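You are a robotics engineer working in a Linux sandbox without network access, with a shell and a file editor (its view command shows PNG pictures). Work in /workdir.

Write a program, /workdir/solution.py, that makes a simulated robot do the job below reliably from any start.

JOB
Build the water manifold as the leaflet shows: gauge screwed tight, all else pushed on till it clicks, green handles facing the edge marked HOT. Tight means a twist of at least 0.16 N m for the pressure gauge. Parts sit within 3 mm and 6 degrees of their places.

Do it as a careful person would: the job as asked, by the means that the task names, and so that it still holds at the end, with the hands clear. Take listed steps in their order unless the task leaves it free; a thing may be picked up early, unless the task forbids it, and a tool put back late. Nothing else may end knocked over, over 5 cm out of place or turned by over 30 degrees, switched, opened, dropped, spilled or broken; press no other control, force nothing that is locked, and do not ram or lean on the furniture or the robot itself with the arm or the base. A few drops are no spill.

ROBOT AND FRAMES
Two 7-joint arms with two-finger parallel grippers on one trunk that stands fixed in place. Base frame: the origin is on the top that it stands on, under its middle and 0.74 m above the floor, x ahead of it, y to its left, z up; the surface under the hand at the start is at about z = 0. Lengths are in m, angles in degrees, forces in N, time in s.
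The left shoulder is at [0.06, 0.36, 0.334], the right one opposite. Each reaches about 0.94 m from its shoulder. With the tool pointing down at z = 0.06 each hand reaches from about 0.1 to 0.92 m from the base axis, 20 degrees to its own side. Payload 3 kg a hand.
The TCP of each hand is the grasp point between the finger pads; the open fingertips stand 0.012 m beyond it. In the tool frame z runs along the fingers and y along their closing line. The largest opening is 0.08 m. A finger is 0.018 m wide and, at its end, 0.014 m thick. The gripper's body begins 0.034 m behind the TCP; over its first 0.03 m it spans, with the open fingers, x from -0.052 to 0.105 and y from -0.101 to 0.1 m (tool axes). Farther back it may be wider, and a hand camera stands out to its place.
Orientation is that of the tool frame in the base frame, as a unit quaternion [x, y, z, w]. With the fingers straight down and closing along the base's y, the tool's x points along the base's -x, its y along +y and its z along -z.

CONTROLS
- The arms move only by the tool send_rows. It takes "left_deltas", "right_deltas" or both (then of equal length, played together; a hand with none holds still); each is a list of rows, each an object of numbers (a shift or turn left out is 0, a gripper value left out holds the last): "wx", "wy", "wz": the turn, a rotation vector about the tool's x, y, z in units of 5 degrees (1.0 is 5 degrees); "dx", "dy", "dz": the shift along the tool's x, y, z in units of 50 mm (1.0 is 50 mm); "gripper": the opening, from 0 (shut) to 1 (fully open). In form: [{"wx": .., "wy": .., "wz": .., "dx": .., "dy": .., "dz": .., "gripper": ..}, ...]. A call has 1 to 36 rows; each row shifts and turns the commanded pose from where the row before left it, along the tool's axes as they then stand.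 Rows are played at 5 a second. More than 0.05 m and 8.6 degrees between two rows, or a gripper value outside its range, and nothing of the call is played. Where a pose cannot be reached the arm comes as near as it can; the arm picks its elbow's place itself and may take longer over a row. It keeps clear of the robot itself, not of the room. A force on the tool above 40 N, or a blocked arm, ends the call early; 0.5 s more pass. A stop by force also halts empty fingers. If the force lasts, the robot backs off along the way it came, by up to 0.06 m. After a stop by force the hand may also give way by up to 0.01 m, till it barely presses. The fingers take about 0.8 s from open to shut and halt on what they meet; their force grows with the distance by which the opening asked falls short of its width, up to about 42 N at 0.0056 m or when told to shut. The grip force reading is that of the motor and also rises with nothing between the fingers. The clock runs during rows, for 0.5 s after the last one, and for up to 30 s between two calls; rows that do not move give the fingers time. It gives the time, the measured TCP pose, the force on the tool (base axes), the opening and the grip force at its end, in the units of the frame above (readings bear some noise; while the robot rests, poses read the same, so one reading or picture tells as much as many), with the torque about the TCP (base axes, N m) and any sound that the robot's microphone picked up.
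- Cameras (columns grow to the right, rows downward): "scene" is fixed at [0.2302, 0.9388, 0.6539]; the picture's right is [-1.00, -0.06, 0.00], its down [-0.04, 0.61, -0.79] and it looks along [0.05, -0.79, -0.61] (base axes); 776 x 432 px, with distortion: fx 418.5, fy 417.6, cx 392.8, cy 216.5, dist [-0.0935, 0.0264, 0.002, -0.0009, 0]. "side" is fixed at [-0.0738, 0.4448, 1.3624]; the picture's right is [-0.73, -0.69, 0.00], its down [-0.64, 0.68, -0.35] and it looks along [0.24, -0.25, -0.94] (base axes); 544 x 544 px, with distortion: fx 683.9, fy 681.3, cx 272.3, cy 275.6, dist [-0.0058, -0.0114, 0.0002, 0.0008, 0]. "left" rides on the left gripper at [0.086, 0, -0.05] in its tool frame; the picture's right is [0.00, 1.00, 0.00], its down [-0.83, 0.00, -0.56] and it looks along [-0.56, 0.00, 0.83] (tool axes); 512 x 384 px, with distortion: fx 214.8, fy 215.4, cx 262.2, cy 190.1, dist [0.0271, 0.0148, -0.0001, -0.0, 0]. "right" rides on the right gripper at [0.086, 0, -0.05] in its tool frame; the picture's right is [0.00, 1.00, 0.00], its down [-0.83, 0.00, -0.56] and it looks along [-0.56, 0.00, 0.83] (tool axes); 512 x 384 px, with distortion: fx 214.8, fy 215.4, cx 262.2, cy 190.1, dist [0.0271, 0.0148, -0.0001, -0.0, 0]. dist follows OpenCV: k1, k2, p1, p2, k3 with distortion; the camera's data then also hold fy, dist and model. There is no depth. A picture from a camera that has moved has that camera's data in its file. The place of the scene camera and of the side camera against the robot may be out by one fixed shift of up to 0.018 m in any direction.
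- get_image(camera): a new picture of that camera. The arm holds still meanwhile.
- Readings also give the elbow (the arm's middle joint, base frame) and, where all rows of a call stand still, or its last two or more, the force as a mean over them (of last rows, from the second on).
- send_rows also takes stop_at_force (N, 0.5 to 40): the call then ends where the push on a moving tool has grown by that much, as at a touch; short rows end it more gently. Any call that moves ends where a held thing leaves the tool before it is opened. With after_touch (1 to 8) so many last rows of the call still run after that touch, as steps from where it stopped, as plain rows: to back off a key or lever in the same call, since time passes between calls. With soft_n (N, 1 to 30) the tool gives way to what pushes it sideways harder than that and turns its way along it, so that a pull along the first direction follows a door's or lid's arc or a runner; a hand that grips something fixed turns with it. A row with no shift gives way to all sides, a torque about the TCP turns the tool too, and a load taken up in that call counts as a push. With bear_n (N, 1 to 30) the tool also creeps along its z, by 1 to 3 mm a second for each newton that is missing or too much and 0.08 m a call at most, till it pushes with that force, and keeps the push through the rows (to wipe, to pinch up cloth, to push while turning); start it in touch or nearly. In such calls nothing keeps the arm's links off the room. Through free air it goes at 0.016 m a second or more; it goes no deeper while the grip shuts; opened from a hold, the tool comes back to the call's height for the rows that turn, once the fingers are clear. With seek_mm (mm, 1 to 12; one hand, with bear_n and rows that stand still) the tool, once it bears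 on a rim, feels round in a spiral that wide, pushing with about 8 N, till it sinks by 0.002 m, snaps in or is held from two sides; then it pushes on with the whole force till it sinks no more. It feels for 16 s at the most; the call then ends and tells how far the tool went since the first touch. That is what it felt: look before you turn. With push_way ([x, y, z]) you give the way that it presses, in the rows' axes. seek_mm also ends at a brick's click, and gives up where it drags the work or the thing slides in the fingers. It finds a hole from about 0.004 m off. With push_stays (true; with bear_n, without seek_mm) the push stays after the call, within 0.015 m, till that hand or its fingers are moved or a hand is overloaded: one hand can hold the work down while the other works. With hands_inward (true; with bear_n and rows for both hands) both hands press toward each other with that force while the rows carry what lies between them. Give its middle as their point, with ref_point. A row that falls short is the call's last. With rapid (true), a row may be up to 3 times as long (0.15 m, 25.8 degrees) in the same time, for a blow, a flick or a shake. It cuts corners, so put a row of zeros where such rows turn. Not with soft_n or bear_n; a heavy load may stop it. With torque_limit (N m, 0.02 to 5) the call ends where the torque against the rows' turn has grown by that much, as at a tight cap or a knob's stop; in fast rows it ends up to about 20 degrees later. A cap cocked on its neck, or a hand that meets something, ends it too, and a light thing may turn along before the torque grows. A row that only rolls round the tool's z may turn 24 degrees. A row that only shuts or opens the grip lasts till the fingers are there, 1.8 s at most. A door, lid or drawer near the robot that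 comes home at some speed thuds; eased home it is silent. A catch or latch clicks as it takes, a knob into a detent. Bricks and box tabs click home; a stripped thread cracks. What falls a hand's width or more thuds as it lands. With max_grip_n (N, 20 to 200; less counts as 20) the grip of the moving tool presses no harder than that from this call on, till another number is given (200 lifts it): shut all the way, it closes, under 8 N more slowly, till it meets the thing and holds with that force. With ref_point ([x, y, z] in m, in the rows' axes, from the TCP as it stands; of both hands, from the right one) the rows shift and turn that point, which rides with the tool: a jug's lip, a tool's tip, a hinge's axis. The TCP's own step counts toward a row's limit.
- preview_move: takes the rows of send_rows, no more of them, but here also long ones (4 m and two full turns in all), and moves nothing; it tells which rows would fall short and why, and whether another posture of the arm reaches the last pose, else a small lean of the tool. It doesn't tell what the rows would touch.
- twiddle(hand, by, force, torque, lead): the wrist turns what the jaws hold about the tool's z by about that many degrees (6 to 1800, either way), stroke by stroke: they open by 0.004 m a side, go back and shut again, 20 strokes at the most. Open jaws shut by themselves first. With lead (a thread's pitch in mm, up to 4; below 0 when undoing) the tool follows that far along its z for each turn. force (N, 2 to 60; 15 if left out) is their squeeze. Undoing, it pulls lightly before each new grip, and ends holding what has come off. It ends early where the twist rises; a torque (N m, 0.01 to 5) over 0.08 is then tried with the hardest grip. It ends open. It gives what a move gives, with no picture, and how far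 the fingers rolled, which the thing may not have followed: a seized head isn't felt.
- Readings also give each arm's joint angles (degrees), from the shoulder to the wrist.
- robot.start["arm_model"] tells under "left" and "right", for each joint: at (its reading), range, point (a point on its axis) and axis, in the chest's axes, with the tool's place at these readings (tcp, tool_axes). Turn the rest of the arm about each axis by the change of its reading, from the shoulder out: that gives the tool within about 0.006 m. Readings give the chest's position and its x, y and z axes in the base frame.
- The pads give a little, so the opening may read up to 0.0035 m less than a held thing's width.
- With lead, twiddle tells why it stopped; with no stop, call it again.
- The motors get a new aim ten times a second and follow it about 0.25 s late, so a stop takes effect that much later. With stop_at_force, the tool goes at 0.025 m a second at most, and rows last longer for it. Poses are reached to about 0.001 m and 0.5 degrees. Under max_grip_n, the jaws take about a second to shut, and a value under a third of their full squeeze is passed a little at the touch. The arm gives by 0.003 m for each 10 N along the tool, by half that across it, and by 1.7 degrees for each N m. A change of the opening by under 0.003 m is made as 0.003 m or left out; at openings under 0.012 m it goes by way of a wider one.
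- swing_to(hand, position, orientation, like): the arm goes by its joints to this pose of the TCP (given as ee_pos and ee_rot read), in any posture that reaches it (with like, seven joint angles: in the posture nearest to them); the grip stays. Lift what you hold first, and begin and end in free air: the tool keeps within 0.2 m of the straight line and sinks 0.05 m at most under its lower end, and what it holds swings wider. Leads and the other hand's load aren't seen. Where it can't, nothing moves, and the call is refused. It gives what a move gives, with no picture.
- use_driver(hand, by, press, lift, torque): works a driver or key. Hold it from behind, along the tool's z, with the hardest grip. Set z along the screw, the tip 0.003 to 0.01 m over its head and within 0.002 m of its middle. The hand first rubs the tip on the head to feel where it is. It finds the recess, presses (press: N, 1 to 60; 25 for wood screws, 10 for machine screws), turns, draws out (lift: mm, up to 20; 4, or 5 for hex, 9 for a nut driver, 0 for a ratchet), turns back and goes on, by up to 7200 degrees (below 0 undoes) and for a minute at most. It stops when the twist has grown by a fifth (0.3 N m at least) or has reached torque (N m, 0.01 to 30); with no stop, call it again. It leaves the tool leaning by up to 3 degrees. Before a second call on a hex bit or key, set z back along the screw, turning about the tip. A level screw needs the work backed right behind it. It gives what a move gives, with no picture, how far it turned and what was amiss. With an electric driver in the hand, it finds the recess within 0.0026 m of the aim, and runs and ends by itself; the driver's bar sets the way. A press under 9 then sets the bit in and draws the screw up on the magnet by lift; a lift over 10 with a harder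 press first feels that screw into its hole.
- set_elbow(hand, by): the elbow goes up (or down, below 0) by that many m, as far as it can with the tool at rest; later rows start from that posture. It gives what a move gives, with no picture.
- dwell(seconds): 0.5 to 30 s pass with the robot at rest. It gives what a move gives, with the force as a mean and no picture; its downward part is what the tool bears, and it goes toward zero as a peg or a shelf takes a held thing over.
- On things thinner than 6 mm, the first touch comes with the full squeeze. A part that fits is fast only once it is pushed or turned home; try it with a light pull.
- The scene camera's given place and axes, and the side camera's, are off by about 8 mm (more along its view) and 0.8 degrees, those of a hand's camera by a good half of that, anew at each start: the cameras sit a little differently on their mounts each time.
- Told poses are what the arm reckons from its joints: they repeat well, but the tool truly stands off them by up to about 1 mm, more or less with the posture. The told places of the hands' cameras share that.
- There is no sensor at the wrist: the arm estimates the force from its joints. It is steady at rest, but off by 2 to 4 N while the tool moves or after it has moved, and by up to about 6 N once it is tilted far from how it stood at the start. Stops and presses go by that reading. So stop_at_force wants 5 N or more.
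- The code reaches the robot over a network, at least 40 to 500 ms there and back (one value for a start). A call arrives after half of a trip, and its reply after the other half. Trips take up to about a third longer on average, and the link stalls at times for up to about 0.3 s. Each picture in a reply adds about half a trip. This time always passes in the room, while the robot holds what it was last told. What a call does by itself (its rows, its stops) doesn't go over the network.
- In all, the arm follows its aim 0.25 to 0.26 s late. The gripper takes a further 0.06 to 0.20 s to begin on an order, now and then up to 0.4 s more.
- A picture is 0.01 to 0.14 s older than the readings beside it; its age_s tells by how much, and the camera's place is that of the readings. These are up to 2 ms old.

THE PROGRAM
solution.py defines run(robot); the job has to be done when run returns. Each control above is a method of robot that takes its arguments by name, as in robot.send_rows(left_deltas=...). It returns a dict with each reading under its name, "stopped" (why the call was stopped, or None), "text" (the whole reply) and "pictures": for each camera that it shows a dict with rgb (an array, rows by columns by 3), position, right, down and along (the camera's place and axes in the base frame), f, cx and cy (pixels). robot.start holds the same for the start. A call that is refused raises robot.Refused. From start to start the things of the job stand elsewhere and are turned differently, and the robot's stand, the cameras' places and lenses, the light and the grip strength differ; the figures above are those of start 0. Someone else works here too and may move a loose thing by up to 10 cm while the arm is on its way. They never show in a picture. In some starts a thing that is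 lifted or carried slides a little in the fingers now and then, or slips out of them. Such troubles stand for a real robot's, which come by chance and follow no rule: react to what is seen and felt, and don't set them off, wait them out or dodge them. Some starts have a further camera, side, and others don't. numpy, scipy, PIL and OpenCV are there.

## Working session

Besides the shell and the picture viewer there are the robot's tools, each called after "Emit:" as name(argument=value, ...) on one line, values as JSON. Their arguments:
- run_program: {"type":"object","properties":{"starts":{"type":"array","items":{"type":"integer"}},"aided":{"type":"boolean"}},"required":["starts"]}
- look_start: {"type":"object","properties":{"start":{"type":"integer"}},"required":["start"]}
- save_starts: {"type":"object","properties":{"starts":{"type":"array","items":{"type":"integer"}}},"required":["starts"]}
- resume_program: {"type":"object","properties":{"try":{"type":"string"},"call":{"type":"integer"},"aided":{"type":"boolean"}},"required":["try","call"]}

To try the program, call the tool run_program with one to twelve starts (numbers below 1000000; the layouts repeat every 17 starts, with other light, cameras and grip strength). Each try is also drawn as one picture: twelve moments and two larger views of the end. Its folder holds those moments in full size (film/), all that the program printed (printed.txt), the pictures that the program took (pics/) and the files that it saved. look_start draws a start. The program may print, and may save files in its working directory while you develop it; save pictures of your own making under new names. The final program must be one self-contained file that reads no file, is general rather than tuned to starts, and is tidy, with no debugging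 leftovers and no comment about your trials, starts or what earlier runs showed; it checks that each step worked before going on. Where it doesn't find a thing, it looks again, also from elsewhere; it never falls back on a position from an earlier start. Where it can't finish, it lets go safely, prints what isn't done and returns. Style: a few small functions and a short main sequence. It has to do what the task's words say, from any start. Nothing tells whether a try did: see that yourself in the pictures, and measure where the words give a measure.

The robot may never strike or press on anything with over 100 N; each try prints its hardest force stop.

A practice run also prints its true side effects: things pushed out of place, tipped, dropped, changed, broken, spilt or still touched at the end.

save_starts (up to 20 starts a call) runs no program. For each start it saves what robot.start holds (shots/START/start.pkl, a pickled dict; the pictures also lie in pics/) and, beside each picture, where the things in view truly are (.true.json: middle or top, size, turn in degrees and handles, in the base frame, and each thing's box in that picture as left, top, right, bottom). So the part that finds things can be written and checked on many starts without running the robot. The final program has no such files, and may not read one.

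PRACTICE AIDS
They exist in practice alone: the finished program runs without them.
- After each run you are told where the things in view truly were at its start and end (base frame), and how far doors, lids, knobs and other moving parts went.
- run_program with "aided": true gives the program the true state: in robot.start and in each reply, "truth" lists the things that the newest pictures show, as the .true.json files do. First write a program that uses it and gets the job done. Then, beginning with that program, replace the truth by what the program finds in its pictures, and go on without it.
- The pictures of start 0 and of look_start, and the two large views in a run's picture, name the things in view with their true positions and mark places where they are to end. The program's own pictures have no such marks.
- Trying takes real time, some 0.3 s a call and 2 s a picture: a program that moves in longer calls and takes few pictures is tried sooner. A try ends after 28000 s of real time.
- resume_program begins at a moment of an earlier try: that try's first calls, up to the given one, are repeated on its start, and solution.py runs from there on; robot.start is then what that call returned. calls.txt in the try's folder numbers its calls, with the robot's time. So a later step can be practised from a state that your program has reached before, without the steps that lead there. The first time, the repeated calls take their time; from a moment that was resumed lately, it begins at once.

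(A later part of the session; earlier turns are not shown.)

```bash
cd /workdir; cat src/60_plan.py
```

```text
# ---------------------------------------------------------------- planning a move

FINGER_ROOM, HOVER, STRIDE = 0.008, 0.03, 0.03


@dataclass
class Station:
    """Tool frames that the arm can follow in straight lines from a posture: from above down to the work, or on."""
    track: np.ndarray
    joints: np.ndarray
    cost: float

    @property
    def tool(self):
        return self.track[3]


@dataclass
class Move:
    """An arm's grasp on a part that suits a goal."""
    arm: Arm
    part: Part
    grasp: Station
    cost: float


def open_for(kind):
    return 2 * (kind.body[0] + FINGER_ROOM)


def lift(part):
    return 0.055 if part.tilt < 10 and part.kind not in (VALVE, STOP) else 0.07


def descent(tool, rise):
    return [shifted(tool, height * UP) for height in np.linspace(rise, 0, 4)]


def best_station(arm, tracks, costs, balls, solids, near=None):
    """The best of the tracks that the arm can follow with these balls on its tool, or None."""
    if not len(tracks):
        return None
    tracks = np.array(tracks)
    ends = [carried(balls, tracks[:, k]) for k in {3, tracks.shape[1] - 1}]
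    room = np.min([gap for at in ends for gap in (room_gap(at, solids), ball_gap(at[:, :len(hand_balls(0))], FEET) - FOOT_ROOM)], 0)
    costs = costs + 150 * np.maximum(0.008 - room, 0)
    stations = []
    for k in np.argsort(costs):
        if room[k] > 0.002 and len(stations) < 3:
            joints, cost = arm.posture_for(tracks[k], balls, solids, near=near)
            if joints is not None:
                stations.append(Station(tracks[k], joints, cost + costs[k]))
    return min(stations, key=lambda station: station.cost, default=None)


def grasps(part):
    """Groups of tool frames that hold a part, with what speaks against each group; a group holds it alike."""
    kind, axes = part.kind, part.frame[:3, :3]
    if part.tilt < 12:
        heights, leans = [kind.grip_at], [0] if kind is GAUGE else [0, 15, 30, -15, -30, 42, -42]
    elif part.tilt > 168:
        heights, leans = [0.008, 0.036] if kind is GAUGE else [kind.length - kind.grip_at], [0, 30, 45, 60, -20, -28]
    else:
        heights, leans = [kind.grip_at] + {VALVE: [0.058], STOP: [0.015]}.get(kind, []), [0, 20, 35, 45, -20, -28]
    for height, lean in itertools.product(heights, leans):
        centre = placed(part.frame, height * UP)
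        lowest = 0.0145 * np.cos(np.radians(lean)) + 0.0095 * np.sin(np.radians(abs(lean)))
        centre[2] = max(centre[2], (part.balls() @ [0, 0, 1, -1]).min() + lowest, lowest)
        against = 0.015 * abs(lean) + 0.4 * (lean < 0) + 1.0 * (abs(lean) > 30 and part.tilt < 12)
        if 12 <= part.tilt <= 168:
            for yaw in (0, 180):
                yield [pose(centre, attitude(heading(axes[:, 2]) + yaw, lean))], against
        elif kind.handle:
            for spin, cost in ((0, 0), (20, 0.8), (-20, 0.8), (35, 1.5), (-35, 1.5), (180, 3), (150, 4), (210, 4)):
                yield [pose(centre, attitude(heading(-axes[:, 0]) + spin, lean))], against + cost
        else:
            yield [pose(centre, attitude(yaw, lean)) for yaw in range(0, 360, 10)], against


def seat(arm, load, place, near=None):
    """The station at which a load, given in the tool's frame, sits at its place."""
    kind, balls = load.kind, hand_balls(open_for(load.kind))
    if kind is GAUGE:
        if angle_between(load.frame[:3, 2], -UP) > 3 or norm(load.middle[:2]) > 0.0025:
            return None
        balls = np.vstack([np.c_[balls[:, :3] @ turn(UP, spin), balls[:, 3]] for spin in range(0, 360, 30)])
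    tools = [place.frame(arm.board) @ level(np.zeros(3), spin) @ inverse(load.frame)
             for spin in ([0] if kind.handle else range(0, 360, 15))]
    costs = np.array([0.004 * angle_between(tool[:3, 0], -arm.board[:3, 0]) + 0.04 * max(angle_between(tool[:3, 2], -UP) - 32, 0)
                      for tool in tools])
    return best_station(arm, [descent(tool, place.depth + HOVER) for tool in tools], costs, balls, arm.bench.solids(but=place.part), near)


def rest(arm, load, spots, near=None):
    """The station at which a load can be set down: upright if it may be, in an empty hole of its rack or on a spot."""
    kind, bench = load.kind, arm.bench
    rests = [(hole.foot, 0, 0) for hole in bench.holes if hole.kind is kind and room_over(hole.foot, bench.things()) > 0.012]
    tilts = [0] * (kind is not GAUGE) + [90, -90, 100, -100, 108, -108, 180] * (180 in kind.tilts)
    rests += [(spot, tilt, 1 + abs(tilt) / 20 + rank / 10) for rank, spot in enumerate(spots) for tilt in tilts]
    held_tilt = heading((attitude(0) @ load.frame[:3, 2])[[2, 0]])
    tracks, costs = [], []
    for (spot, tilt, cost), yaw in itertools.product(rests, range(0, 360, 20)):
        axes = attitude(yaw, tilt - held_tilt)
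        handle, _, along = (axes @ load.frame[:3, :3]).T
        if axes[2, 2] < -0.25 and not (kind.handle and handle[2] < -0.3):
            foot = spot + kind.at_rest(abs(tilt), heading(along), kind.length / 2)[:3, 3]
            tracks.append(descent(pose(foot - axes @ load.foot, axes), 0.06))
            costs.append(cost + (0.01 * angle_between(handle, -bench.board[:3, 0]) if kind.handle else 0))
    return best_station(arm, tracks, np.array(costs), hand_balls(open_for(kind)), bench.solids(), near)


def open_spots(bench, point):
    """A few points of the table that lie in the open, apart from each other and near the given one."""
    points = grid(bench.board, (0.2, 0.42), 0.01)
    points, spots = points[bench.in_the_open(points)], []
    while len(points) and len(spots) < 6:
        spots.append(points[norm(points - point, axis=1).argmin()])
        points = points[norm(points - spots[-1], axis=1) > 0.07]
    return spots


def frees(bench, part, push, goals):
    """Whether a hand could take the part to one of the goals, once it is pushed this far."""
    before, part.frame = part.frame, shifted(part.frame, push)
    move, part.frame = plan(bench, [part], goals), before
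    return move is not None


def ways_out(bench, part, goals):
    """(way, what speaks against it) for the pushes that free a part, or else bring it nearer to open table."""
    spacing, reach = 0.005, part.kind.radius + 0.003
    points = grid(level(part.middle * FLAT), 0.3, spacing)
    room = room_over(points, bench.racks + bench.things(but=part))
    left = np.where(bench.in_the_open(points, but=part), 0.0, 9.0)
    for _ in range(90):
        beside = ndimage.grey_erosion(left, structure=-norm(grid(np.eye(4), spacing, spacing), axis=-1))
        left = np.minimum(left, beside + 0.03 * ramp(room, reach + 0.004, reach - 0.004))
    ways = np.array([turn(UP, yaw)[:, 0] for yaw in range(0, 360, 15)])
    cells = len(points) // 2 + ways.T[:2, :, None] * np.linspace(0, STRIDE, 7) / spacing
    ahead, room_ahead = (ndimage.map_coordinates(values, cells, order=1) for values in (left, room))
    clear = room_ahead.min(1) >= np.minimum(room_ahead[:, 0], reach) - 0.001
    gain = np.minimum((ahead[:, 0] - ahead[:, -1]) / STRIDE, 1)
    freeing = np.array([ok and frees(bench, part, STRIDE * way, goals) for way, ok in zip(ways, clear)])
    against = np.where(freeing, 4 - 3 * ndimage.uniform_filter1d(freeing * 1.0, 3, mode="wrap") - gain, 7 - 3 * gain)
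    return [(ways[k], against[k]) for k in np.flatnonzero(freeing | clear & (gain > 0))]


def shove(arm, load, part, ways, near=None):
    """The station from which a long load, with its foot low behind a part, pushes the part along one of the ways."""
    balls, tracks, costs = part.balls(), [], []
    top = (balls @ [0, 0, 1, 1]).max()
    overhang = 0.42 if top < 0.035 else 0.05  # a tall part would tip if it were pushed at its top
    sway = 4 if load.kind is ARRESTOR else 10  # a slanting load may swing, which shows only on the arrestor
    for (way, against), yaw, lean in itertools.product(ways, range(0, 360, 15), range(-60, 65, 15)):
        axes = attitude(yaw, lean)
        along = axes @ load.frame[:3, 2]
        if along[2] > 0.75 and -0.55 < along @ way < overhang:
            low = 0.004 + load.kind.radius * norm(along[:2])
            meets_at = (top - low) / along[2] if along @ way > 0.05 else 0.005
            behind = ((part.middle - balls[:, :3]) @ way + balls[:, 3]).max() + load.kind.radius + 0.005
            foot = (part.middle - behind * way - meets_at * along) * FLAT + low * UP
            tool = pose(foot - axes @ load.foot, axes)
            tracks.append(descent(tool, 0.05) + [shifted(tool, k * (STRIDE + 0.005) * way) for k in (0.5, 1)])
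            costs.append(against + sway * norm(along[:2]) + 0.5 * abs(axes[:, 0] @ way) + 1.0 * (along @ way > 0.05))
    balls = np.vstack([hand_balls(2 * load.kind.body[0]), load.balls()])
    return best_station(arm, tracks, np.array(costs), balls, arm.bench.solids(but=part), near)


def plan(bench, parts, goals):
    """The easiest move that takes one of the parts so that one of the goals can be met, or None.

    A goal gives the station for an arm and its load, or None; earlier goals are preferred.
    """
    best, stations = None, {}
    options = [(against + 2 * norm(part.foot - FOOT[arm.hand]) + 0.3 * np.allclose(arm.joints, PARKED[arm.hand], atol=10), arm, part, tools)
               for part in parts for tools, against in grasps(part) for arm in bench.arms.values()]
    for against, arm, part, tools in sorted(options, key=lambda option: option[0]):
        if best and against + 1.2 > best.cost:
            break
        grasp = best_station(arm, [descent(tool, lift(part)) for tool in tools], 0, hand_balls(open_for(part.kind)), bench.solids())
        if grasp is None:
            continue
        load = Part(part.kind, inverse(grasp.tool) @ part.frame)
        for rank, goal in enumerate(goals):
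            key = (arm, goal, part.kind, *np.round(load.frame[:3, [2, 3, 0 if part.kind.handle else 2]], 3).ravel())
            if key not in stations:
                stations[key] = goal(arm, load)
            if stations[key]:
                cost = against + grasp.cost + stations[key].cost + rank + 0.002 * np.abs(grasp.joints - stations[key].joints).sum()
                if best is None or cost < best.cost:
                    best = Move(arm, part, grasp, cost)
    return best
```

```bash
cd /workdir; cat src/70_work.py src/80_main.py src/90_log.py
```

```text
# ---------------------------------------------------------------- handling the parts

PUSH = 31  # N: what a push fit is pressed with
TIGHT, THREAD_LEAD = 0.28, 1.4  # N m, and mm a turn
HANDLE_SLACK = 3.5  # degrees


def grip(move):
    """Closes the fingers on a part, going by one more look from above it."""
    arm, part, kind, bench = move.arm, move.part, move.part.kind, move.arm.bench
    arm.set_opening(open_for(kind))
    arm.travel(move.grasp.joints)
    picture = arm.look()
    spin = 7 if kind.handle or 12 < part.tilt < 168 else 0
    frame, score = refine(kind, part.frame, [picture], level(part.middle), [.002, .002, 0, 0, 0, spin])
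    note("hover", kind.name, score, part.foot, frame=frame)
    if score < LIKELY:
        bench.lose(part)
    for other in bench.loose:
        if other is not part and bench.gone(other, [picture]):
            bench.lose(other)
    tool = frame @ inverse(part.frame) @ move.grasp.tool
    part.frame = frame
    arm.line(shifted(tool, lift(part) * UP))
    arm.ease_to(tool)
    arm.set_opening(0)
    if not 0.008 < arm.opening < 2 * kind.radius + 0.003:
        arm.set_opening(open_for(kind))
        bench.lose(part)
    bench.forget(part)
    arm.load = Part(kind, inverse(arm.tool) @ frame)
    arm.load.frame[1, 3] = 0


def pick(move):
    grip(move)
    move.arm.ease_to(shifted(move.arm.aim, lift(move.part) * UP))


def let_go(arm, rise):
    kind, arm.load = arm.load.kind, None
    arm.set_opening(max(arm.opening, open_for(kind)))
    arm.rise(rise)


def bring(arm, goal):
    """Carries the load to the goal's station, anew whenever it is seen to have shifted in the fingers."""
    for _ in range(4):
        station = goal(arm, arm.load, near=arm.joints)
        if station is None:
            raise Trouble("there is no room for the hand with the %s" % arm.load.kind.name)
        arm.travel(station.joints)
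        frame = shift_of(arm.load, arm.look())
        note_load(arm, frame is not None)
        if frame is None:
            return station
        arm.load.frame = frame
    raise Trouble("the %s keeps shifting in the fingers" % arm.load.kind.name)


def feel_in(arm):
    """Feels round for the hole under the load."""
    arm.send([{"dx": 0.0}] * 3, bear_n=8, seek_mm=4, push_way=(arm.tool[:3, :3].T @ -UP).tolist())


def press(arm, place, home):
    """Pushes the load down a little at a time, giving way sideways: hard only once it is in. True if it clicks."""
    at_rest = arm.force
    for _ in range(16):
        push, left = arm.force - at_rest, arm.tool[2, 3] - home[2, 3]
        limit = PUSH + 2 * min(place.tries, 2) if left < place.depth - 0.007 else GENTLE + 3
        if push[2] > limit or left < -0.006:
            break
        aside = 0.0001 * push * FLAT * (norm(push[:2]) > 3)
        reply = arm.line(shifted(arm.aim, aside - min(0.0003 * (limit + 3 - push[2]), 0.007) * UP), step=0.002)
        if "snap" in reply["text"] or "click" in reply["text"]:
            return True
        if reply["stopped"]:
            break
    return False


def push_on(arm, place, home):
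    """Pushes the load home; where it lands on the rim, it is tried a little to each side."""
    sides = unit(home[:3, :2].T * FLAT)
    for aside in np.array([(0, 0), (3, 0), (-3, 0), (0, 3), (0, -3), (6, 0), (-6, 0)]) / 1000 @ sides:
        arm.ease_to(shifted(home, aside + (place.depth + 0.004) * UP))
        clicked = press(arm, place, home)
        left = arm.tool[2, 3] - home[2, 3]
        note("pushed", clicked, (arm.tool[:3, 3] - home[:3, 3]) * 1e3)
        if clicked or left < place.depth - 0.008:
            place.fast = holds(arm) and (clicked or left < 0.003)
            return
        arm.line(shifted(arm.tool, 0.007 * UP))
    raise Trouble("the %s does not go on" % place)


def holds(arm):
    """Takes the push off, and tries the part with a light pull."""
    height = arm.tool[2, 3]
    arm.line(shifted(arm.tool, 0.003 * UP))
    return arm.tool[2, 3] - height < 0.0012


def screw_in(arm, place, home):
    """Sets the gauge into its socket and turns it till it is tight."""
    arm.ease_to(shifted(home, (place.depth + 0.004) * UP))
    arm.line(home, step=0.003, stop_at_force=6)
    feel_in(arm)
    if arm.tool[2, 3] - home[2, 3] > place.depth - 0.0015:
        raise Trouble("the gauge does not go into its socket")
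    if twist(arm, 720):
        twist(arm, -1080)
        arm.set_opening(0)
        arm.rise(HOVER)
        raise Trouble("the gauge binds early in its thread")
    tighten(arm, place)


def twist(arm, degrees):
    """Turns the gauge along its thread. Gives the reason why that ended early, or None."""
    lead = float(np.copysign(THREAD_LEAD, degrees))
    return arm.read(arm.robot.twiddle(hand=arm.hand, by=degrees, lead=lead, torque=TIGHT if degrees > 0 else 2 * TIGHT))["stopped"]


def tighten(arm, place):
    place.fast = "torque" in str(twist(arm, 1080) or twist(arm, 1080))


def leave(arm, place):
    """Lets go of a part at its place, and looks whether it sits right."""
    kind, frame = place.kind, place.frame(arm.board)
    place.part, place.tries = Part(kind, frame), place.tries + 1
    let_go(arm, place.depth + HOVER)
    askew = 0
    if kind.handle:
        pictures = arm.bench.views_of(place.part.middle, 0.15, [FROM_ABOVE]) or [arm.look()]
        place.part, _ = fitted_to(kind, frame, pictures)
        askew = angle_between(place.part.frame[:3, 0], frame[:3, 0])
        note("handle", askew, frame=place.part.frame)
    place.done = place.fast and askew < HANDLE_SLACK


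def fit(arm, places):
    """Fits the load at whichever of the places suits best."""
    seats = [seat(arm, arm.load, place, arm.joints) for place in places]
    place = places[np.argmin([rank + station.cost if station else np.inf for rank, station in enumerate(seats)])]
    note("fit", arm.hand, place)
    (screw_in if place.kind is GAUGE else push_on)(arm, place, bring(arm, partial(seat, place=place)).tool)
    leave(arm, place)


def correct(bench, place):
    """Takes hold of a part at its place again, to turn its handle right or to make it fast."""
    move = plan(bench, [place.part], [partial(seat, place=place)])
    if move is None:
        raise Trouble("there is no room for the hand at the %s" % place)
    arm = move.arm
    note("correct", arm.hand, place)
    grip(move)
    if place.kind.handle:
        arm.line(pose(arm.aim[:3, 3], place.frame(arm.board)[:3, :3] @ arm.load.frame[:3, :3].T), stop_at_force=2 * GENTLE)
    if place.kind is GAUGE:
        tighten(arm, place)
    elif not place.fast:
        press(arm, place, arm.tool)
        place.fast = holds(arm)
    leave(arm, place)


def put_down(arm):
    """Sets the load down: in its rack, or on open table."""
    bench, kind = arm.bench, arm.load.kind
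    home = bring(arm, partial(rest, spots=open_spots(bench, arm.tool[:3, 3]))).tool
    part = Part(kind, home @ arm.load.frame)
    note("put down", part.foot, part.tilt)
    in_rack = room_over(part.foot, bench.racks) < 0
    if not arm.line(shifted(home, (0.01 + 0.02 * in_rack) * UP), stop_at_force=GENTLE)["stopped"]:
        arm.line(shifted(home, -0.004 * UP), step=0.002, stop_at_force=6)
    if in_rack and arm.tool[2, 3] - home[2, 3] > 0.006:
        feel_in(arm)
    if in_rack and arm.tool[2, 3] - home[2, 3] > 0.006:
        bench.holes = [hole for hole in bench.holes if norm(hole.foot - part.foot) > 0.01]
        raise Trouble("the %s does not go into its rack" % kind.name)
    bench.lost_at = part.middle * FLAT
    let_go(arm, 0.07)
    if part.tilt < 12:  # what is laid down rolls, and is searched for
        bench.loose.append(Part(kind, level(part.foot, heading(part.frame[:3, 0]))))
        follow(arm, bench.loose[-1], 0.006)


def follow(arm, part, reach):
    """Looks for a part near where it should be: from where the hand is, or from elsewhere if the hand hides it."""
    bench, spot = arm.bench, part.middle * FLAT + part.kind.stands_at * (part.tilt < 12) * UP
    for look in (lambda: [arm.look()], lambda: bench.views_of(part.middle, 0.2, [FROM_ABOVE])):
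        pictures = [picture for picture in look() if picture.shows(part.middle, 0.015, 60)]
        frames = likely_frames(part.kind, round(part.tilt), pictures, grid(level(spot), reach, 0.002))
        for found, score in parts_seen(part.kind, frames, pictures, 2):
            note("followed", part.foot, score, frame=found.frame)
            if score > SURE:
                part.frame = found.frame
                return
    bench.lose(part)


def nudge(bench, part, goals):
    """Pushes a part that no hand can take toward open table till one can, with a long part for a stick."""
    sticks = [other for other in bench.loose if other is not part and other.kind.length >= 0.1 and other.tilt < 12]
    ways = ways_out(bench, part, goals)
    move = plan(bench, sticks, [partial(shove, part=part, ways=ways)])
    if move is None:
        bench.lose(part)
    arm = move.arm
    note("stick", arm.hand, move.part.kind.name)
    pick(move)
    for _ in range(8):
        station, before = bring(arm, partial(shove, part=part, ways=ways)), part.foot
        way = unit(station.track[-1][:3, 3] - station.tool[:3, 3])
        arm.ease_to(station.tool)
        arm.line(station.track[-1], step=0.003, stop_at_force=GENTLE)
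        arm.line(shifted(arm.aim, -0.004 * way))
        arm.rise(0.05)
        part.frame = shifted(part.frame, STRIDE * way)
        follow(arm, part, STRIDE)
        if (part.foot - before) @ way < 0.003 or plan(bench, [part], goals):
            break
        ways = ways_out(bench, part, goals)
    put_down(arm)


# ---------------------------------------------------------------- the job

def advance(bench, step):
    """Does the next thing that brings a step of the leaflet nearer to being done. True once it is."""
    places = [place for place in step if not place.done and place.tries < 4]
    if not places:
        return True
    parts = [part for part in bench.loose if part.kind is places[0].kind]
    seats = [partial(seat, place=place) for place in places]
    if holders := [arm for arm in bench.arms.values() if arm.load]:
        put_down(holders[0])
    elif any(map(bench.missing, KINDS)):
        bench.search()
    elif begun := [place for place in places if place.part]:
        correct(bench, begun[0])
    elif move := plan(bench, parts, seats):
        pick(move)
        fit(move.arm, places)
    elif move := plan(bench, parts, [partial(rest, spots=open_spots(bench, parts[0].foot))]):
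        pick(move)
        put_down(move.arm)
    else:
        nudge(bench, parts[0], seats)
    return False


def look_over(bench, asides):
    bench.survey(next(asides))
    note("stock", len(bench.loose))
    return True


def clear_hands(bench):
    for arm in sorted(bench.arms.values(), key=lambda arm: not arm.load):
        if arm.load:
            put_down(arm)
        arm.travel(PARKED[arm.hand])
    return True


def back_off(bench):
    """Takes the hands up and away from whatever they are near."""
    for arm in bench.arms.values():
        if room_gap(carried(arm.tool_balls(), arm.tool[None]), bench.solids())[0] < 0.015:
            arm.rise(0.05)


def persevere(robot, bench, action, *details):
    """Repeats an action till it reports that it is through, backing off after each setback. False if it never does."""
    setbacks = []
    for _ in range(40):
        try:
            if action(bench, *details):
                return True
        except Exception as trouble:
            print("Setback:", trouble)
            note("TROUBLE", trouble, "" if isinstance(trouble, Trouble) else traceback.format_exc())
            setbacks.append(str(trouble))
            with suppress(Trouble, robot.Refused):
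                back_off(bench)
            if setbacks.count(str(trouble)) > 3:
                break
    return False


def run(robot):
    bench = Bench(robot)
    asides = itertools.cycle(np.array([(0, 0, 0), (0.03, 0.04, 0), (-0.03, -0.04, 0)]))
    if persevere(robot, bench, look_over, asides):
        for step in bench.steps:
            if not persevere(robot, bench, advance, step):
                break
    persevere(robot, bench, clear_hands)
    print("Not done:", ", ".join(str(place) for place in bench.places if not place.done) or "nothing")


# ---- development only
import time, traceback, pickle
np.set_printoptions(suppress=True, linewidth=220, precision=3)
LOG = open("log.txt", "w"); TRUTH = []; PICS = [0]; SAVE = []
def near_truth(mid, kind=None):
    ts = [t for t in TRUTH if kind is None or all(w in t["name"] for w in kind.name.split())]
    t = min(ts, key=lambda t: norm(np.array(t["centre"]) - mid), default=None)
    return t if t and norm(np.array(t["centre"]) - mid) < .06 else None
def note(*a, frame=None):
    a = [round(float(x), 3) if isinstance(x, (float, np.floating)) else x for x in a]
    if frame is not None:
        a += ["| est", (frame[:3, 3] * 1e3).round(1), round(heading(frame[:3, 0]) + 90, 1)]
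        t = near_truth(frame[:3, 3] + .03 * frame[:3, 2])
        if t: a += ["true", t["name"][-8:], (np.array(t["centre"]) * 1e3).round(1), t.get("yaw"), t.get("tilt", "")]
    print("##", *a, file=LOG, flush=True)
def note_off(arm, joints):
    if np.abs(arm.joints - joints).max() > 12: note("OFF", arm.hand, joints.round(), (arm.joints - joints).round())
def note_found(found):
    for part, score in found[:4]: note("found", part.kind.name, score, "mid", (part.middle * 1e3).round(1), "axis", part.frame[:3, 2].round(2), "x", part.frame[:3, 0].round(2))
    note("odd", [(t["name"][-8:], t["centre"], t.get("yaw"), t.get("tilt")) for t in TRUTH if t.get("tilt", 0) > 8])
def note_load(arm, slide):
    k = arm.load.kind; mid = np.array([.0055 * bool(k.handle), 0, k.length / 2]); fr = arm.tool @ arm.load.frame; t = near_truth(placed(fr, mid), k)
    a = ["load", k.name, "SLID" * bool(slide)]
    if t: a += ["TRUE", ((np.array(t["centre"]) - placed(fr, mid)) * 1e3).round(1), round((t["yaw"] - heading(fr[:3, 0]) - 90 + 180) % 360 - 180) if k.handle else "", "tilt", t.get("tilt")]
    note(*a)
class Logged:
    def __init__(s, r): s.r = r; s.start = r.start; s.Refused = r.Refused; s.n = 0
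    def __getattr__(s, name):
        def call(**k):
            s.n += 1
            try: rep = getattr(s.r, name)(**k)
            except s.r.Refused as e:
                print(s.n, name, "REFUSED", e, file=LOG, flush=True); raise
            if rep.get("truth"): TRUTH[:] = rep["truth"]; SAVE.append((s.n, name, rep["truth"])); pickle.dump(SAVE, open("truth.pkl", "wb"))
            if name == "get_image":
                PICS[0] += 1; print(s.n, "pic", PICS[0], k["camera"], file=LOG, flush=True); return rep
            if name == "twiddle": print("TW", rep["stopped"], [x for x in rep if not x.startswith(("left", "right"))], file=LOG)
            h = k.get("hand") or ("left" if "left_deltas" in k else "right")
            ex = [l.replace("the force on the tool changed by as much as was asked", "FORCE").split("; the commanded")[0][:200] for l in rep["text"].split("\n") if not l.startswith(("left", "right", "chest", "time_s", "stops so far"))]
            o = {a: b for a, b in k.items() if a not in ("hand", "position", "orientation", "like", "push_way") and "deltas" not in a}
            g = [r["gripper"] for r in k.get(h + "_deltas", []) if "gripper" in r]
            if name != "swing_to" or rep["stopped"]:
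                print(s.n, name[:4], h[0], o or "", "g%.2f" % g[-1] if g else "", "t%.0f" % rep["time_s"], (np.array(rep[h + "_ee_pos"]) * 1e3).round(1), "F", np.array(rep[h + "_force"]).round(1), "w", rep[h + "_width"], rep[h + "_grip_force"], ex or "", file=LOG, flush=True)
            elif ex: print(s.n, "swing", ex, file=LOG, flush=True)
            return rep
        return call
_run = run
def run(robot):
    t = time.process_time()
    try: _run(Logged(robot))
    except BaseException:
        traceback.print_exc(file=LOG); print("CRASH", traceback.format_exc()[-300:])
    print("cpu", round(time.process_time() - t), file=LOG, flush=True)
```

```bash
cd /workdir; ps aux | grep tplan | head; cat short.py; cat tplan.py; wc o1.txt o2.txt; cut -c1-100 o1.txt; cut -c1-100 o2.txt
```

```text
agent     8112  0.0  0.0   4320  2636 ?        S    23:14   0:00 grep tplan
import sys,re
for l in sys.stdin:
    print(re.sub(r'\b[lr][ch]\d\(-?\d+,-?\d+\)>\(-?\d+,-?\d+\)(?!\[) ?','.',l).strip())
from dev import *
import fake,sys
def note(*a,**k):pass
import dev;dev.note=note
def world(s):
    r=fake.Fake(s,globals());b=Bench(r);b.unseen=[]
    for a in b.arms.values():a.board=level(A([.315,.19,0]));a.read(r.put(a.hand,PARKED[a.hand]))
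    R=turn(UP,0)@turn([0,1,0],30);L=pickle.load(open('leaf.pkl','rb'))
    b.fixtures=board_solids(b.board)+[Box(*L[s]) if s in L else Box(A([.5,.2,0])+R@[.06,0,.155],R,(.064,.17,.155))]
    for t in r.start['truth']:
        k=next(k for k in KINDS if all(w in t['name'] for w in k.name.split()));R=turn(UP,t['yaw']-90)
        b.loose.append(Part(k,pose(A(t['centre'])*[1,1,0]-.0055*R[:,0]*(k is VALVE),R)))
    b.loose.append(Part(GAUGE,level(A([.37,-.195,.008]))))
    if b.missing(STOP):b.loose.append(Part(STOP,level(A([.42,.45,0]))))
    b.holes=[Part(p.kind,p.frame) for p in b.loose if p.kind not in(VALVE,STOP)]
    b.racks=[Box(p.foot*[1,1,0],np.eye(3),(.028,.028,.02)) for p in b.holes]
    return b
def att(T):
    R=T[:3,:3];return round(np.degrees(np.arctan2(-R[0,1],R[1,1]))),round(np.degrees(np.arcsin(R[2,0])))
def held(m):return Part(m.part.kind,inverse(m.grasp.tool)@m.part.frame)
def sim(b,steps,o):
    for places in steps:
      for _ in range(12):
        left=[p for p in places if not p.done]
        if not left:break
        parts=[p for p in b.loose if p.kind is places[0].kind];seats=[partial(seat,place=p) for p in left];m=plan(b,parts,seats)
        if m:
            ld=held(m);b.forget(m.part);ss=[(seat(m.arm,ld,p,m.grasp.joints),k,p) for k,p in enumerate(left)];st,_,pl=min((s for s in ss if s[0]),key=lambda s:s[0].cost+s[1])
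            o.append(f'{m.arm.hand[0]}{pl.bar[0]}{pl.number}{att(m.grasp.tool)}>{att(st.tool)}'.replace(' ','')+(f'[{m.grasp.cost:.1f},{st.cost:.1f}]' if max(m.grasp.cost,st.cost)>2.5 else ''))
            pl.part=Part(pl.kind,pl.frame(b.board));pl.done=True;m.arm.joints=st.joints;m.arm.other.joints=PARKED[m.arm.other.hand];continue
        m=plan(b,parts,[partial(rest,spots=open_spots(b,parts[0].foot))])
        if m:
            ld=held(m);b.forget(m.part);st=rest(m.arm,ld,open_spots(b,m.part.foot),m.grasp.joints);p=Part(ld.kind,st.tool@ld.frame)
            if 80<p.tilt<120:
                F=ld.kind.at_rest(90,heading(p.frame[:3,2]),ld.kind.length/2)@level(np.zeros(3),65);p=Part(ld.kind,shifted(F,p.middle*FLAT))
            b.loose.append(p);o.append(f'REST{m.arm.hand[0]}{att(m.grasp.tool)}>{att(st.tool)}@{(p.foot[:2]*1e3).round()}t{p.tilt:.0f}'.replace(' ',''));continue
        part=parts[0];sticks=[x for x in b.loose if x is not part and x.kind.length>=.1]
        m=plan(b,sticks,[partial(shove,part=part,ways=(ways:=ways_out(b,part,seats)))])
        if not m:o.append(f'FAIL {(part.foot*1e3).round()}');b.forget(part);left[0].done=True;continue
        ld=held(m);b.forget(m.part);o.append(f'STICK {m.arm.hand[0]} {ld.kind.name}{att(m.grasp.tool)} {(part.foot[:2]*1e3).round()}');j=m.grasp.joints
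        for _ in range(12):
            st=shove(m.arm,ld,part,ways,j)
            if not st:o.append('stuck');break
            w=unit(st.track[-1][:3,3]-st.tool[:3,3]);part.frame=shifted(part.frame,w*STRIDE);j=st.joints;a=st.tool[:3,:3]@ld.frame[:3,2]
            o.append(f'>{heading(w):.0f}{att(st.tool)}t{angle_between(a,UP):.0f}f{a@w:.1f}c{st.cost:.1f}'.replace(' ',''))
            if plan(b,[part],seats):break
            ways=ways_out(b,part,seats)
        o.append(f'{(part.foot[:2]*1e3).round()}');b.loose.append(m.part)
if __name__=='__main__':
  n=int(sys.argv[1])
  for s in map(int,sys.argv[2:]):
    b=world(s);o=[];t=time.time();sim(b,b.steps[:n],o)
    print(s,round(time.time()-t),' '.join(o),flush=True)
   1   15  175 o1.txt
   6  116 1277 o2.txt
   7  131 1452 total
0 57 lc6(30,0)>(-15,0) lc5(20,30)>(35,30) lh6(120,-15)>(1,-15)[3.1,2.6] STICK l arrestor(0, 30) [167
11 75 lc6(30,0)>(-15,0) lc5(90,30)>(37,30) lh6(20,15)>(-25,15) STICK l red stub(30, 30) [193. 449.] 
12 91 lc6(30,0)>(-15,0) lc5(20,30)>(35,30) lh6(100,15)>(-18,15)[3.9,3.0] STICK l red stub(30, 42) [2
13 86 lc6(30,0)>(-15,0) lc5(20,30)>(35,30) rh3(-60,42)>(5,42) STICK r arrestor(20, 30) [160. 459.] >
14 75 lc6(30,0)>(-15,0) lc5(20,30)>(35,30) lh6(100,15)>(-18,15)[3.9,3.0] STICK l arrestor(120, -30) 
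15 84 lc6(30,0)>(-15,0) lc5(-70,30)>(41,30) lh6(20,15)>(-25,15) STICK r arrestor(90, 30) [170. 349.]
16 86 lc6(30,0)>(-15,0) lc5(20,30)>(35,30) lh6(120,0)>(-12,0)[3.2,3.4] STICK r arrestor(90, 30) [169
```

```bash
cd /workdir; ls; ls tries | tail -20 2>/dev/null; cat mont.py; cat lg.sh; cat mk.sh; python mont.py v/m.png 2 1 start0/pics/000_scene.png start0/pics/000_side.png
```

```text
ba.py
bf.py
cal.pkl
dev.py
dr.py
dry.py
dump.py
e1.py
e2.py
e3.py
e4.py
e5.py
e6.py
ed.py
ev.py
fake.py
geo.py
ih.py
ih2.py
ih3.py
ih4.py
inhand.pkl
kin.py
kin2.py
kinpart.py
leaf.pkl
lg.sh
log.txt
maps2d.pkl
mk.sh
mont.py
o1.txt
o2.txt
ov.py
p1.py
p2.py
p3.py
p4.py
p5.py
p5lib.py
p6.py
p7.py
p8.py
pics
plib.py
runs
short.py
shots
slides.py
solution.py
src
src_v1
src_v2
src_v3
src_v4
start0
sticks.pkl
sv.py
t.py
t1.txt
t10.py
t11.py
t12.py
t13.py
t14.py
t15.py
t16.py
t2.py
t2.txt
t3.py
t4.py
t5.py
t6.py
t7.py
t8.py
t9.py
tplan.py
v
x1.py
x2.py
x3.py
x4.py
x5.py
import sys,cv2,numpy as np
out=sys.argv[1]; cols=int(sys.argv[2]); sc=float(sys.argv[3]); fs=sys.argv[4:]
ims=[cv2.imread(f) for f in fs]
ims=[cv2.resize(i,None,fx=sc,fy=sc,interpolation=cv2.INTER_AREA if sc<1 else cv2.INTER_CUBIC) for i in ims]
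h=max(i.shape[0] for i in ims); w=max(i.shape[1] for i in ims)
rows=(len(ims)+cols-1)//cols
M=np.zeros((rows*h,cols*w,3),np.uint8)
for k,(i,f) in enumerate(zip(ims,fs)):
    r,c=divmod(k,cols); M[r*h:r*h+i.shape[0],c*w:c*w+i.shape[1]]=i
    cv2.putText(M,f[-28:],(c*w+3,r*h+12),0,0.4,(0,255,255),1)
cv2.imwrite(out,M)
#!/bin/bash
# compact log view: lg.sh run [pattern]
grep -v " pic " runs/$1/log.txt | sed -e "s/'the \(left\|right\) tool went since the first touch//" -e 's/stopped in row [0-9]* (\(left\|right\) hand)://' -e "s/'stop_at_force'/saf/" -e 's/  */ /g' -e "s/'stops so far[^']*'//" | grep -E "${2:-.}" | cut -c1-${3:-200}
#!/bin/bash
# usage: mk.sh file...   (concatenate into solution.py)
cat "$@" > /workdir/solution.pyls: cannot access 'tries': No such file or directory
```

View /workdir/v/m.png

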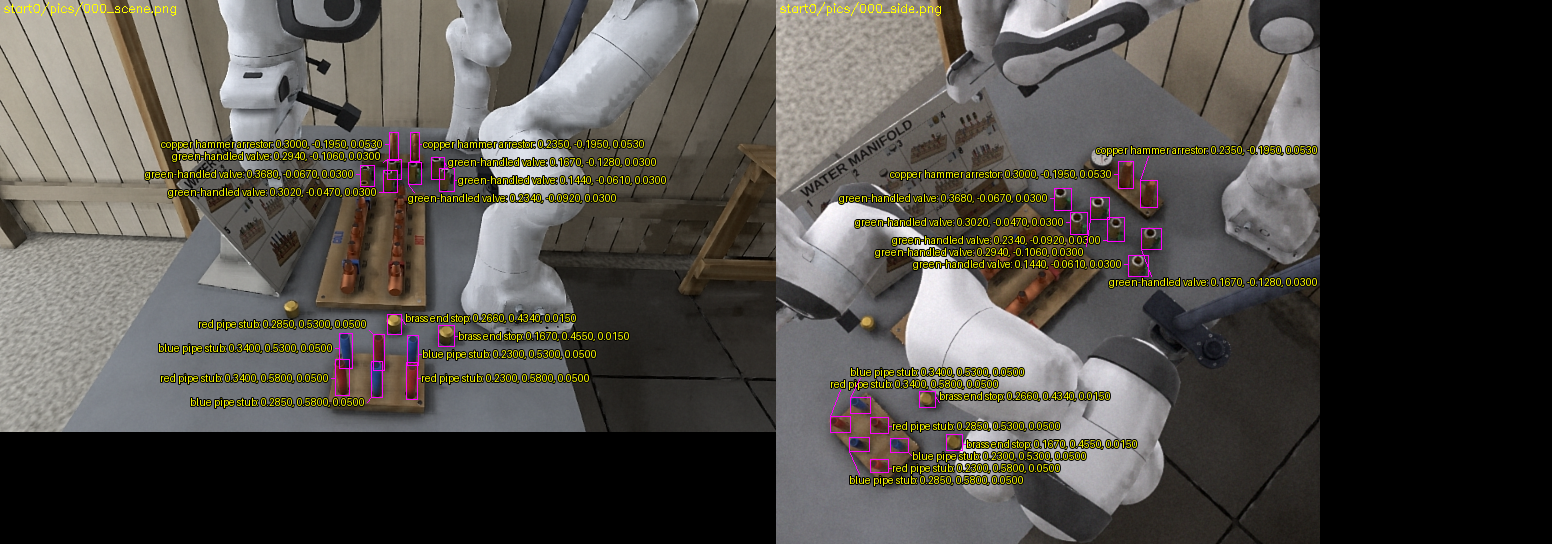

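```bash
cd /workdir; for r in $(ls runs | grep -E '^0(1[4-9]|2)'); do f=runs/$r/log.txt; [ -f $f ] && echo "$r fits=$(grep -c '## fit' $f) $(grep '## TROUBLE' $f | cut -c12-60 | sed -e 's/the //g' | sort | uniq -c | sed -e 's/  */ /g' | tr '\n' ';' | cut -c1-230)"; done; cat o1.txt | python short.py | cut -c1-260
```

```text
014_start1 fits=18 
015_start2 fits=18 
015_start3 fits=18 
015_start4 fits=3  1 right hand met something;
015_start6 fits=8  1 it found no way there; nothing moved; 4 right hand met something;
016_start6 fits=0 
017_start12 fits=17 
017_start35 fits=18 
017_start36 fits=18 
017_start7 fits=0  1 stopped (left hand): held thing left tool;
017_start8 fits=17  1 right hand met something;
017_start9 fits=5  1 end stop is no longer there; 1 no room for hand at valve on cold port 3;
018_start0 fits=3  1 a end stop is not where it was; 1 robot refuses left arm's way;
018_start4 fits=12  1 a blue stub is not where it was; 1 a blue stub is nowhere to be seen; 9 robot refuses left arm's way;
020_start1 fits=0  1 right hand met something;
020_start11 fits=0 
020_start2 fits=0  2 left hand met something;
020_start3 fits=0  1 right arm was stopped on its way;
021_start0 fits=18  1 end stop is not where it was;
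021_start4 fits=18 
021_start7 fits=3  3 end stop is not where it was; 6 one end stop is nowhere to be seen;
021_start9 fits=18 
022_start14 fits=3  1 arrestor does not go into its rack; 1 arrestor slipped out of left hand; 3 robot refuses left arm's way;
022_start15 fits=3 
022_start5 fits=3  1 end stop is not where it was;
022_start7 fits=4  1 end stop is not where it was; 1 end stop slipped out of left hand;
023_start14 fits=0 
024_start1 fits=0 
024_start2 fits=0 
025_start10 fits=19  1 robot refuses left arm's way ;
025_start14 fits=18 
025_start15 fits=18  1 arrestor does not go into its rack ; 3 end stop is not where it was ; 1 there is no room for hand with arrestor ;
025_start5 fits=4  1 arrestor slipped out of left hand ; 4 end stop is not where it was ; 1 end stop slipped out of left hand ; 1 robot refuses left arm's way ; 1 there is no room for hand with arrestor ; 1 there is no room for hand with red stub ;
0 57 ..lh6(120,-15)>(1,-15)[3.1,2.6] STICK l arrestor(0, 30) [167. 455.] >105(15,45)t15f-0.0c4.5 [159. 484.] lh3(-110,-15)>(2,-15)[4.1,4.6]
5 40 ...STICK l arrestor(0, 15) [166. 399.] >90(0,45)t30f0.0c11.1 >75(-15,45)t30f0.0c7.9 [174. 458.] lh6(-110,-15)>(14,-15)[4.5,2.9]
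```

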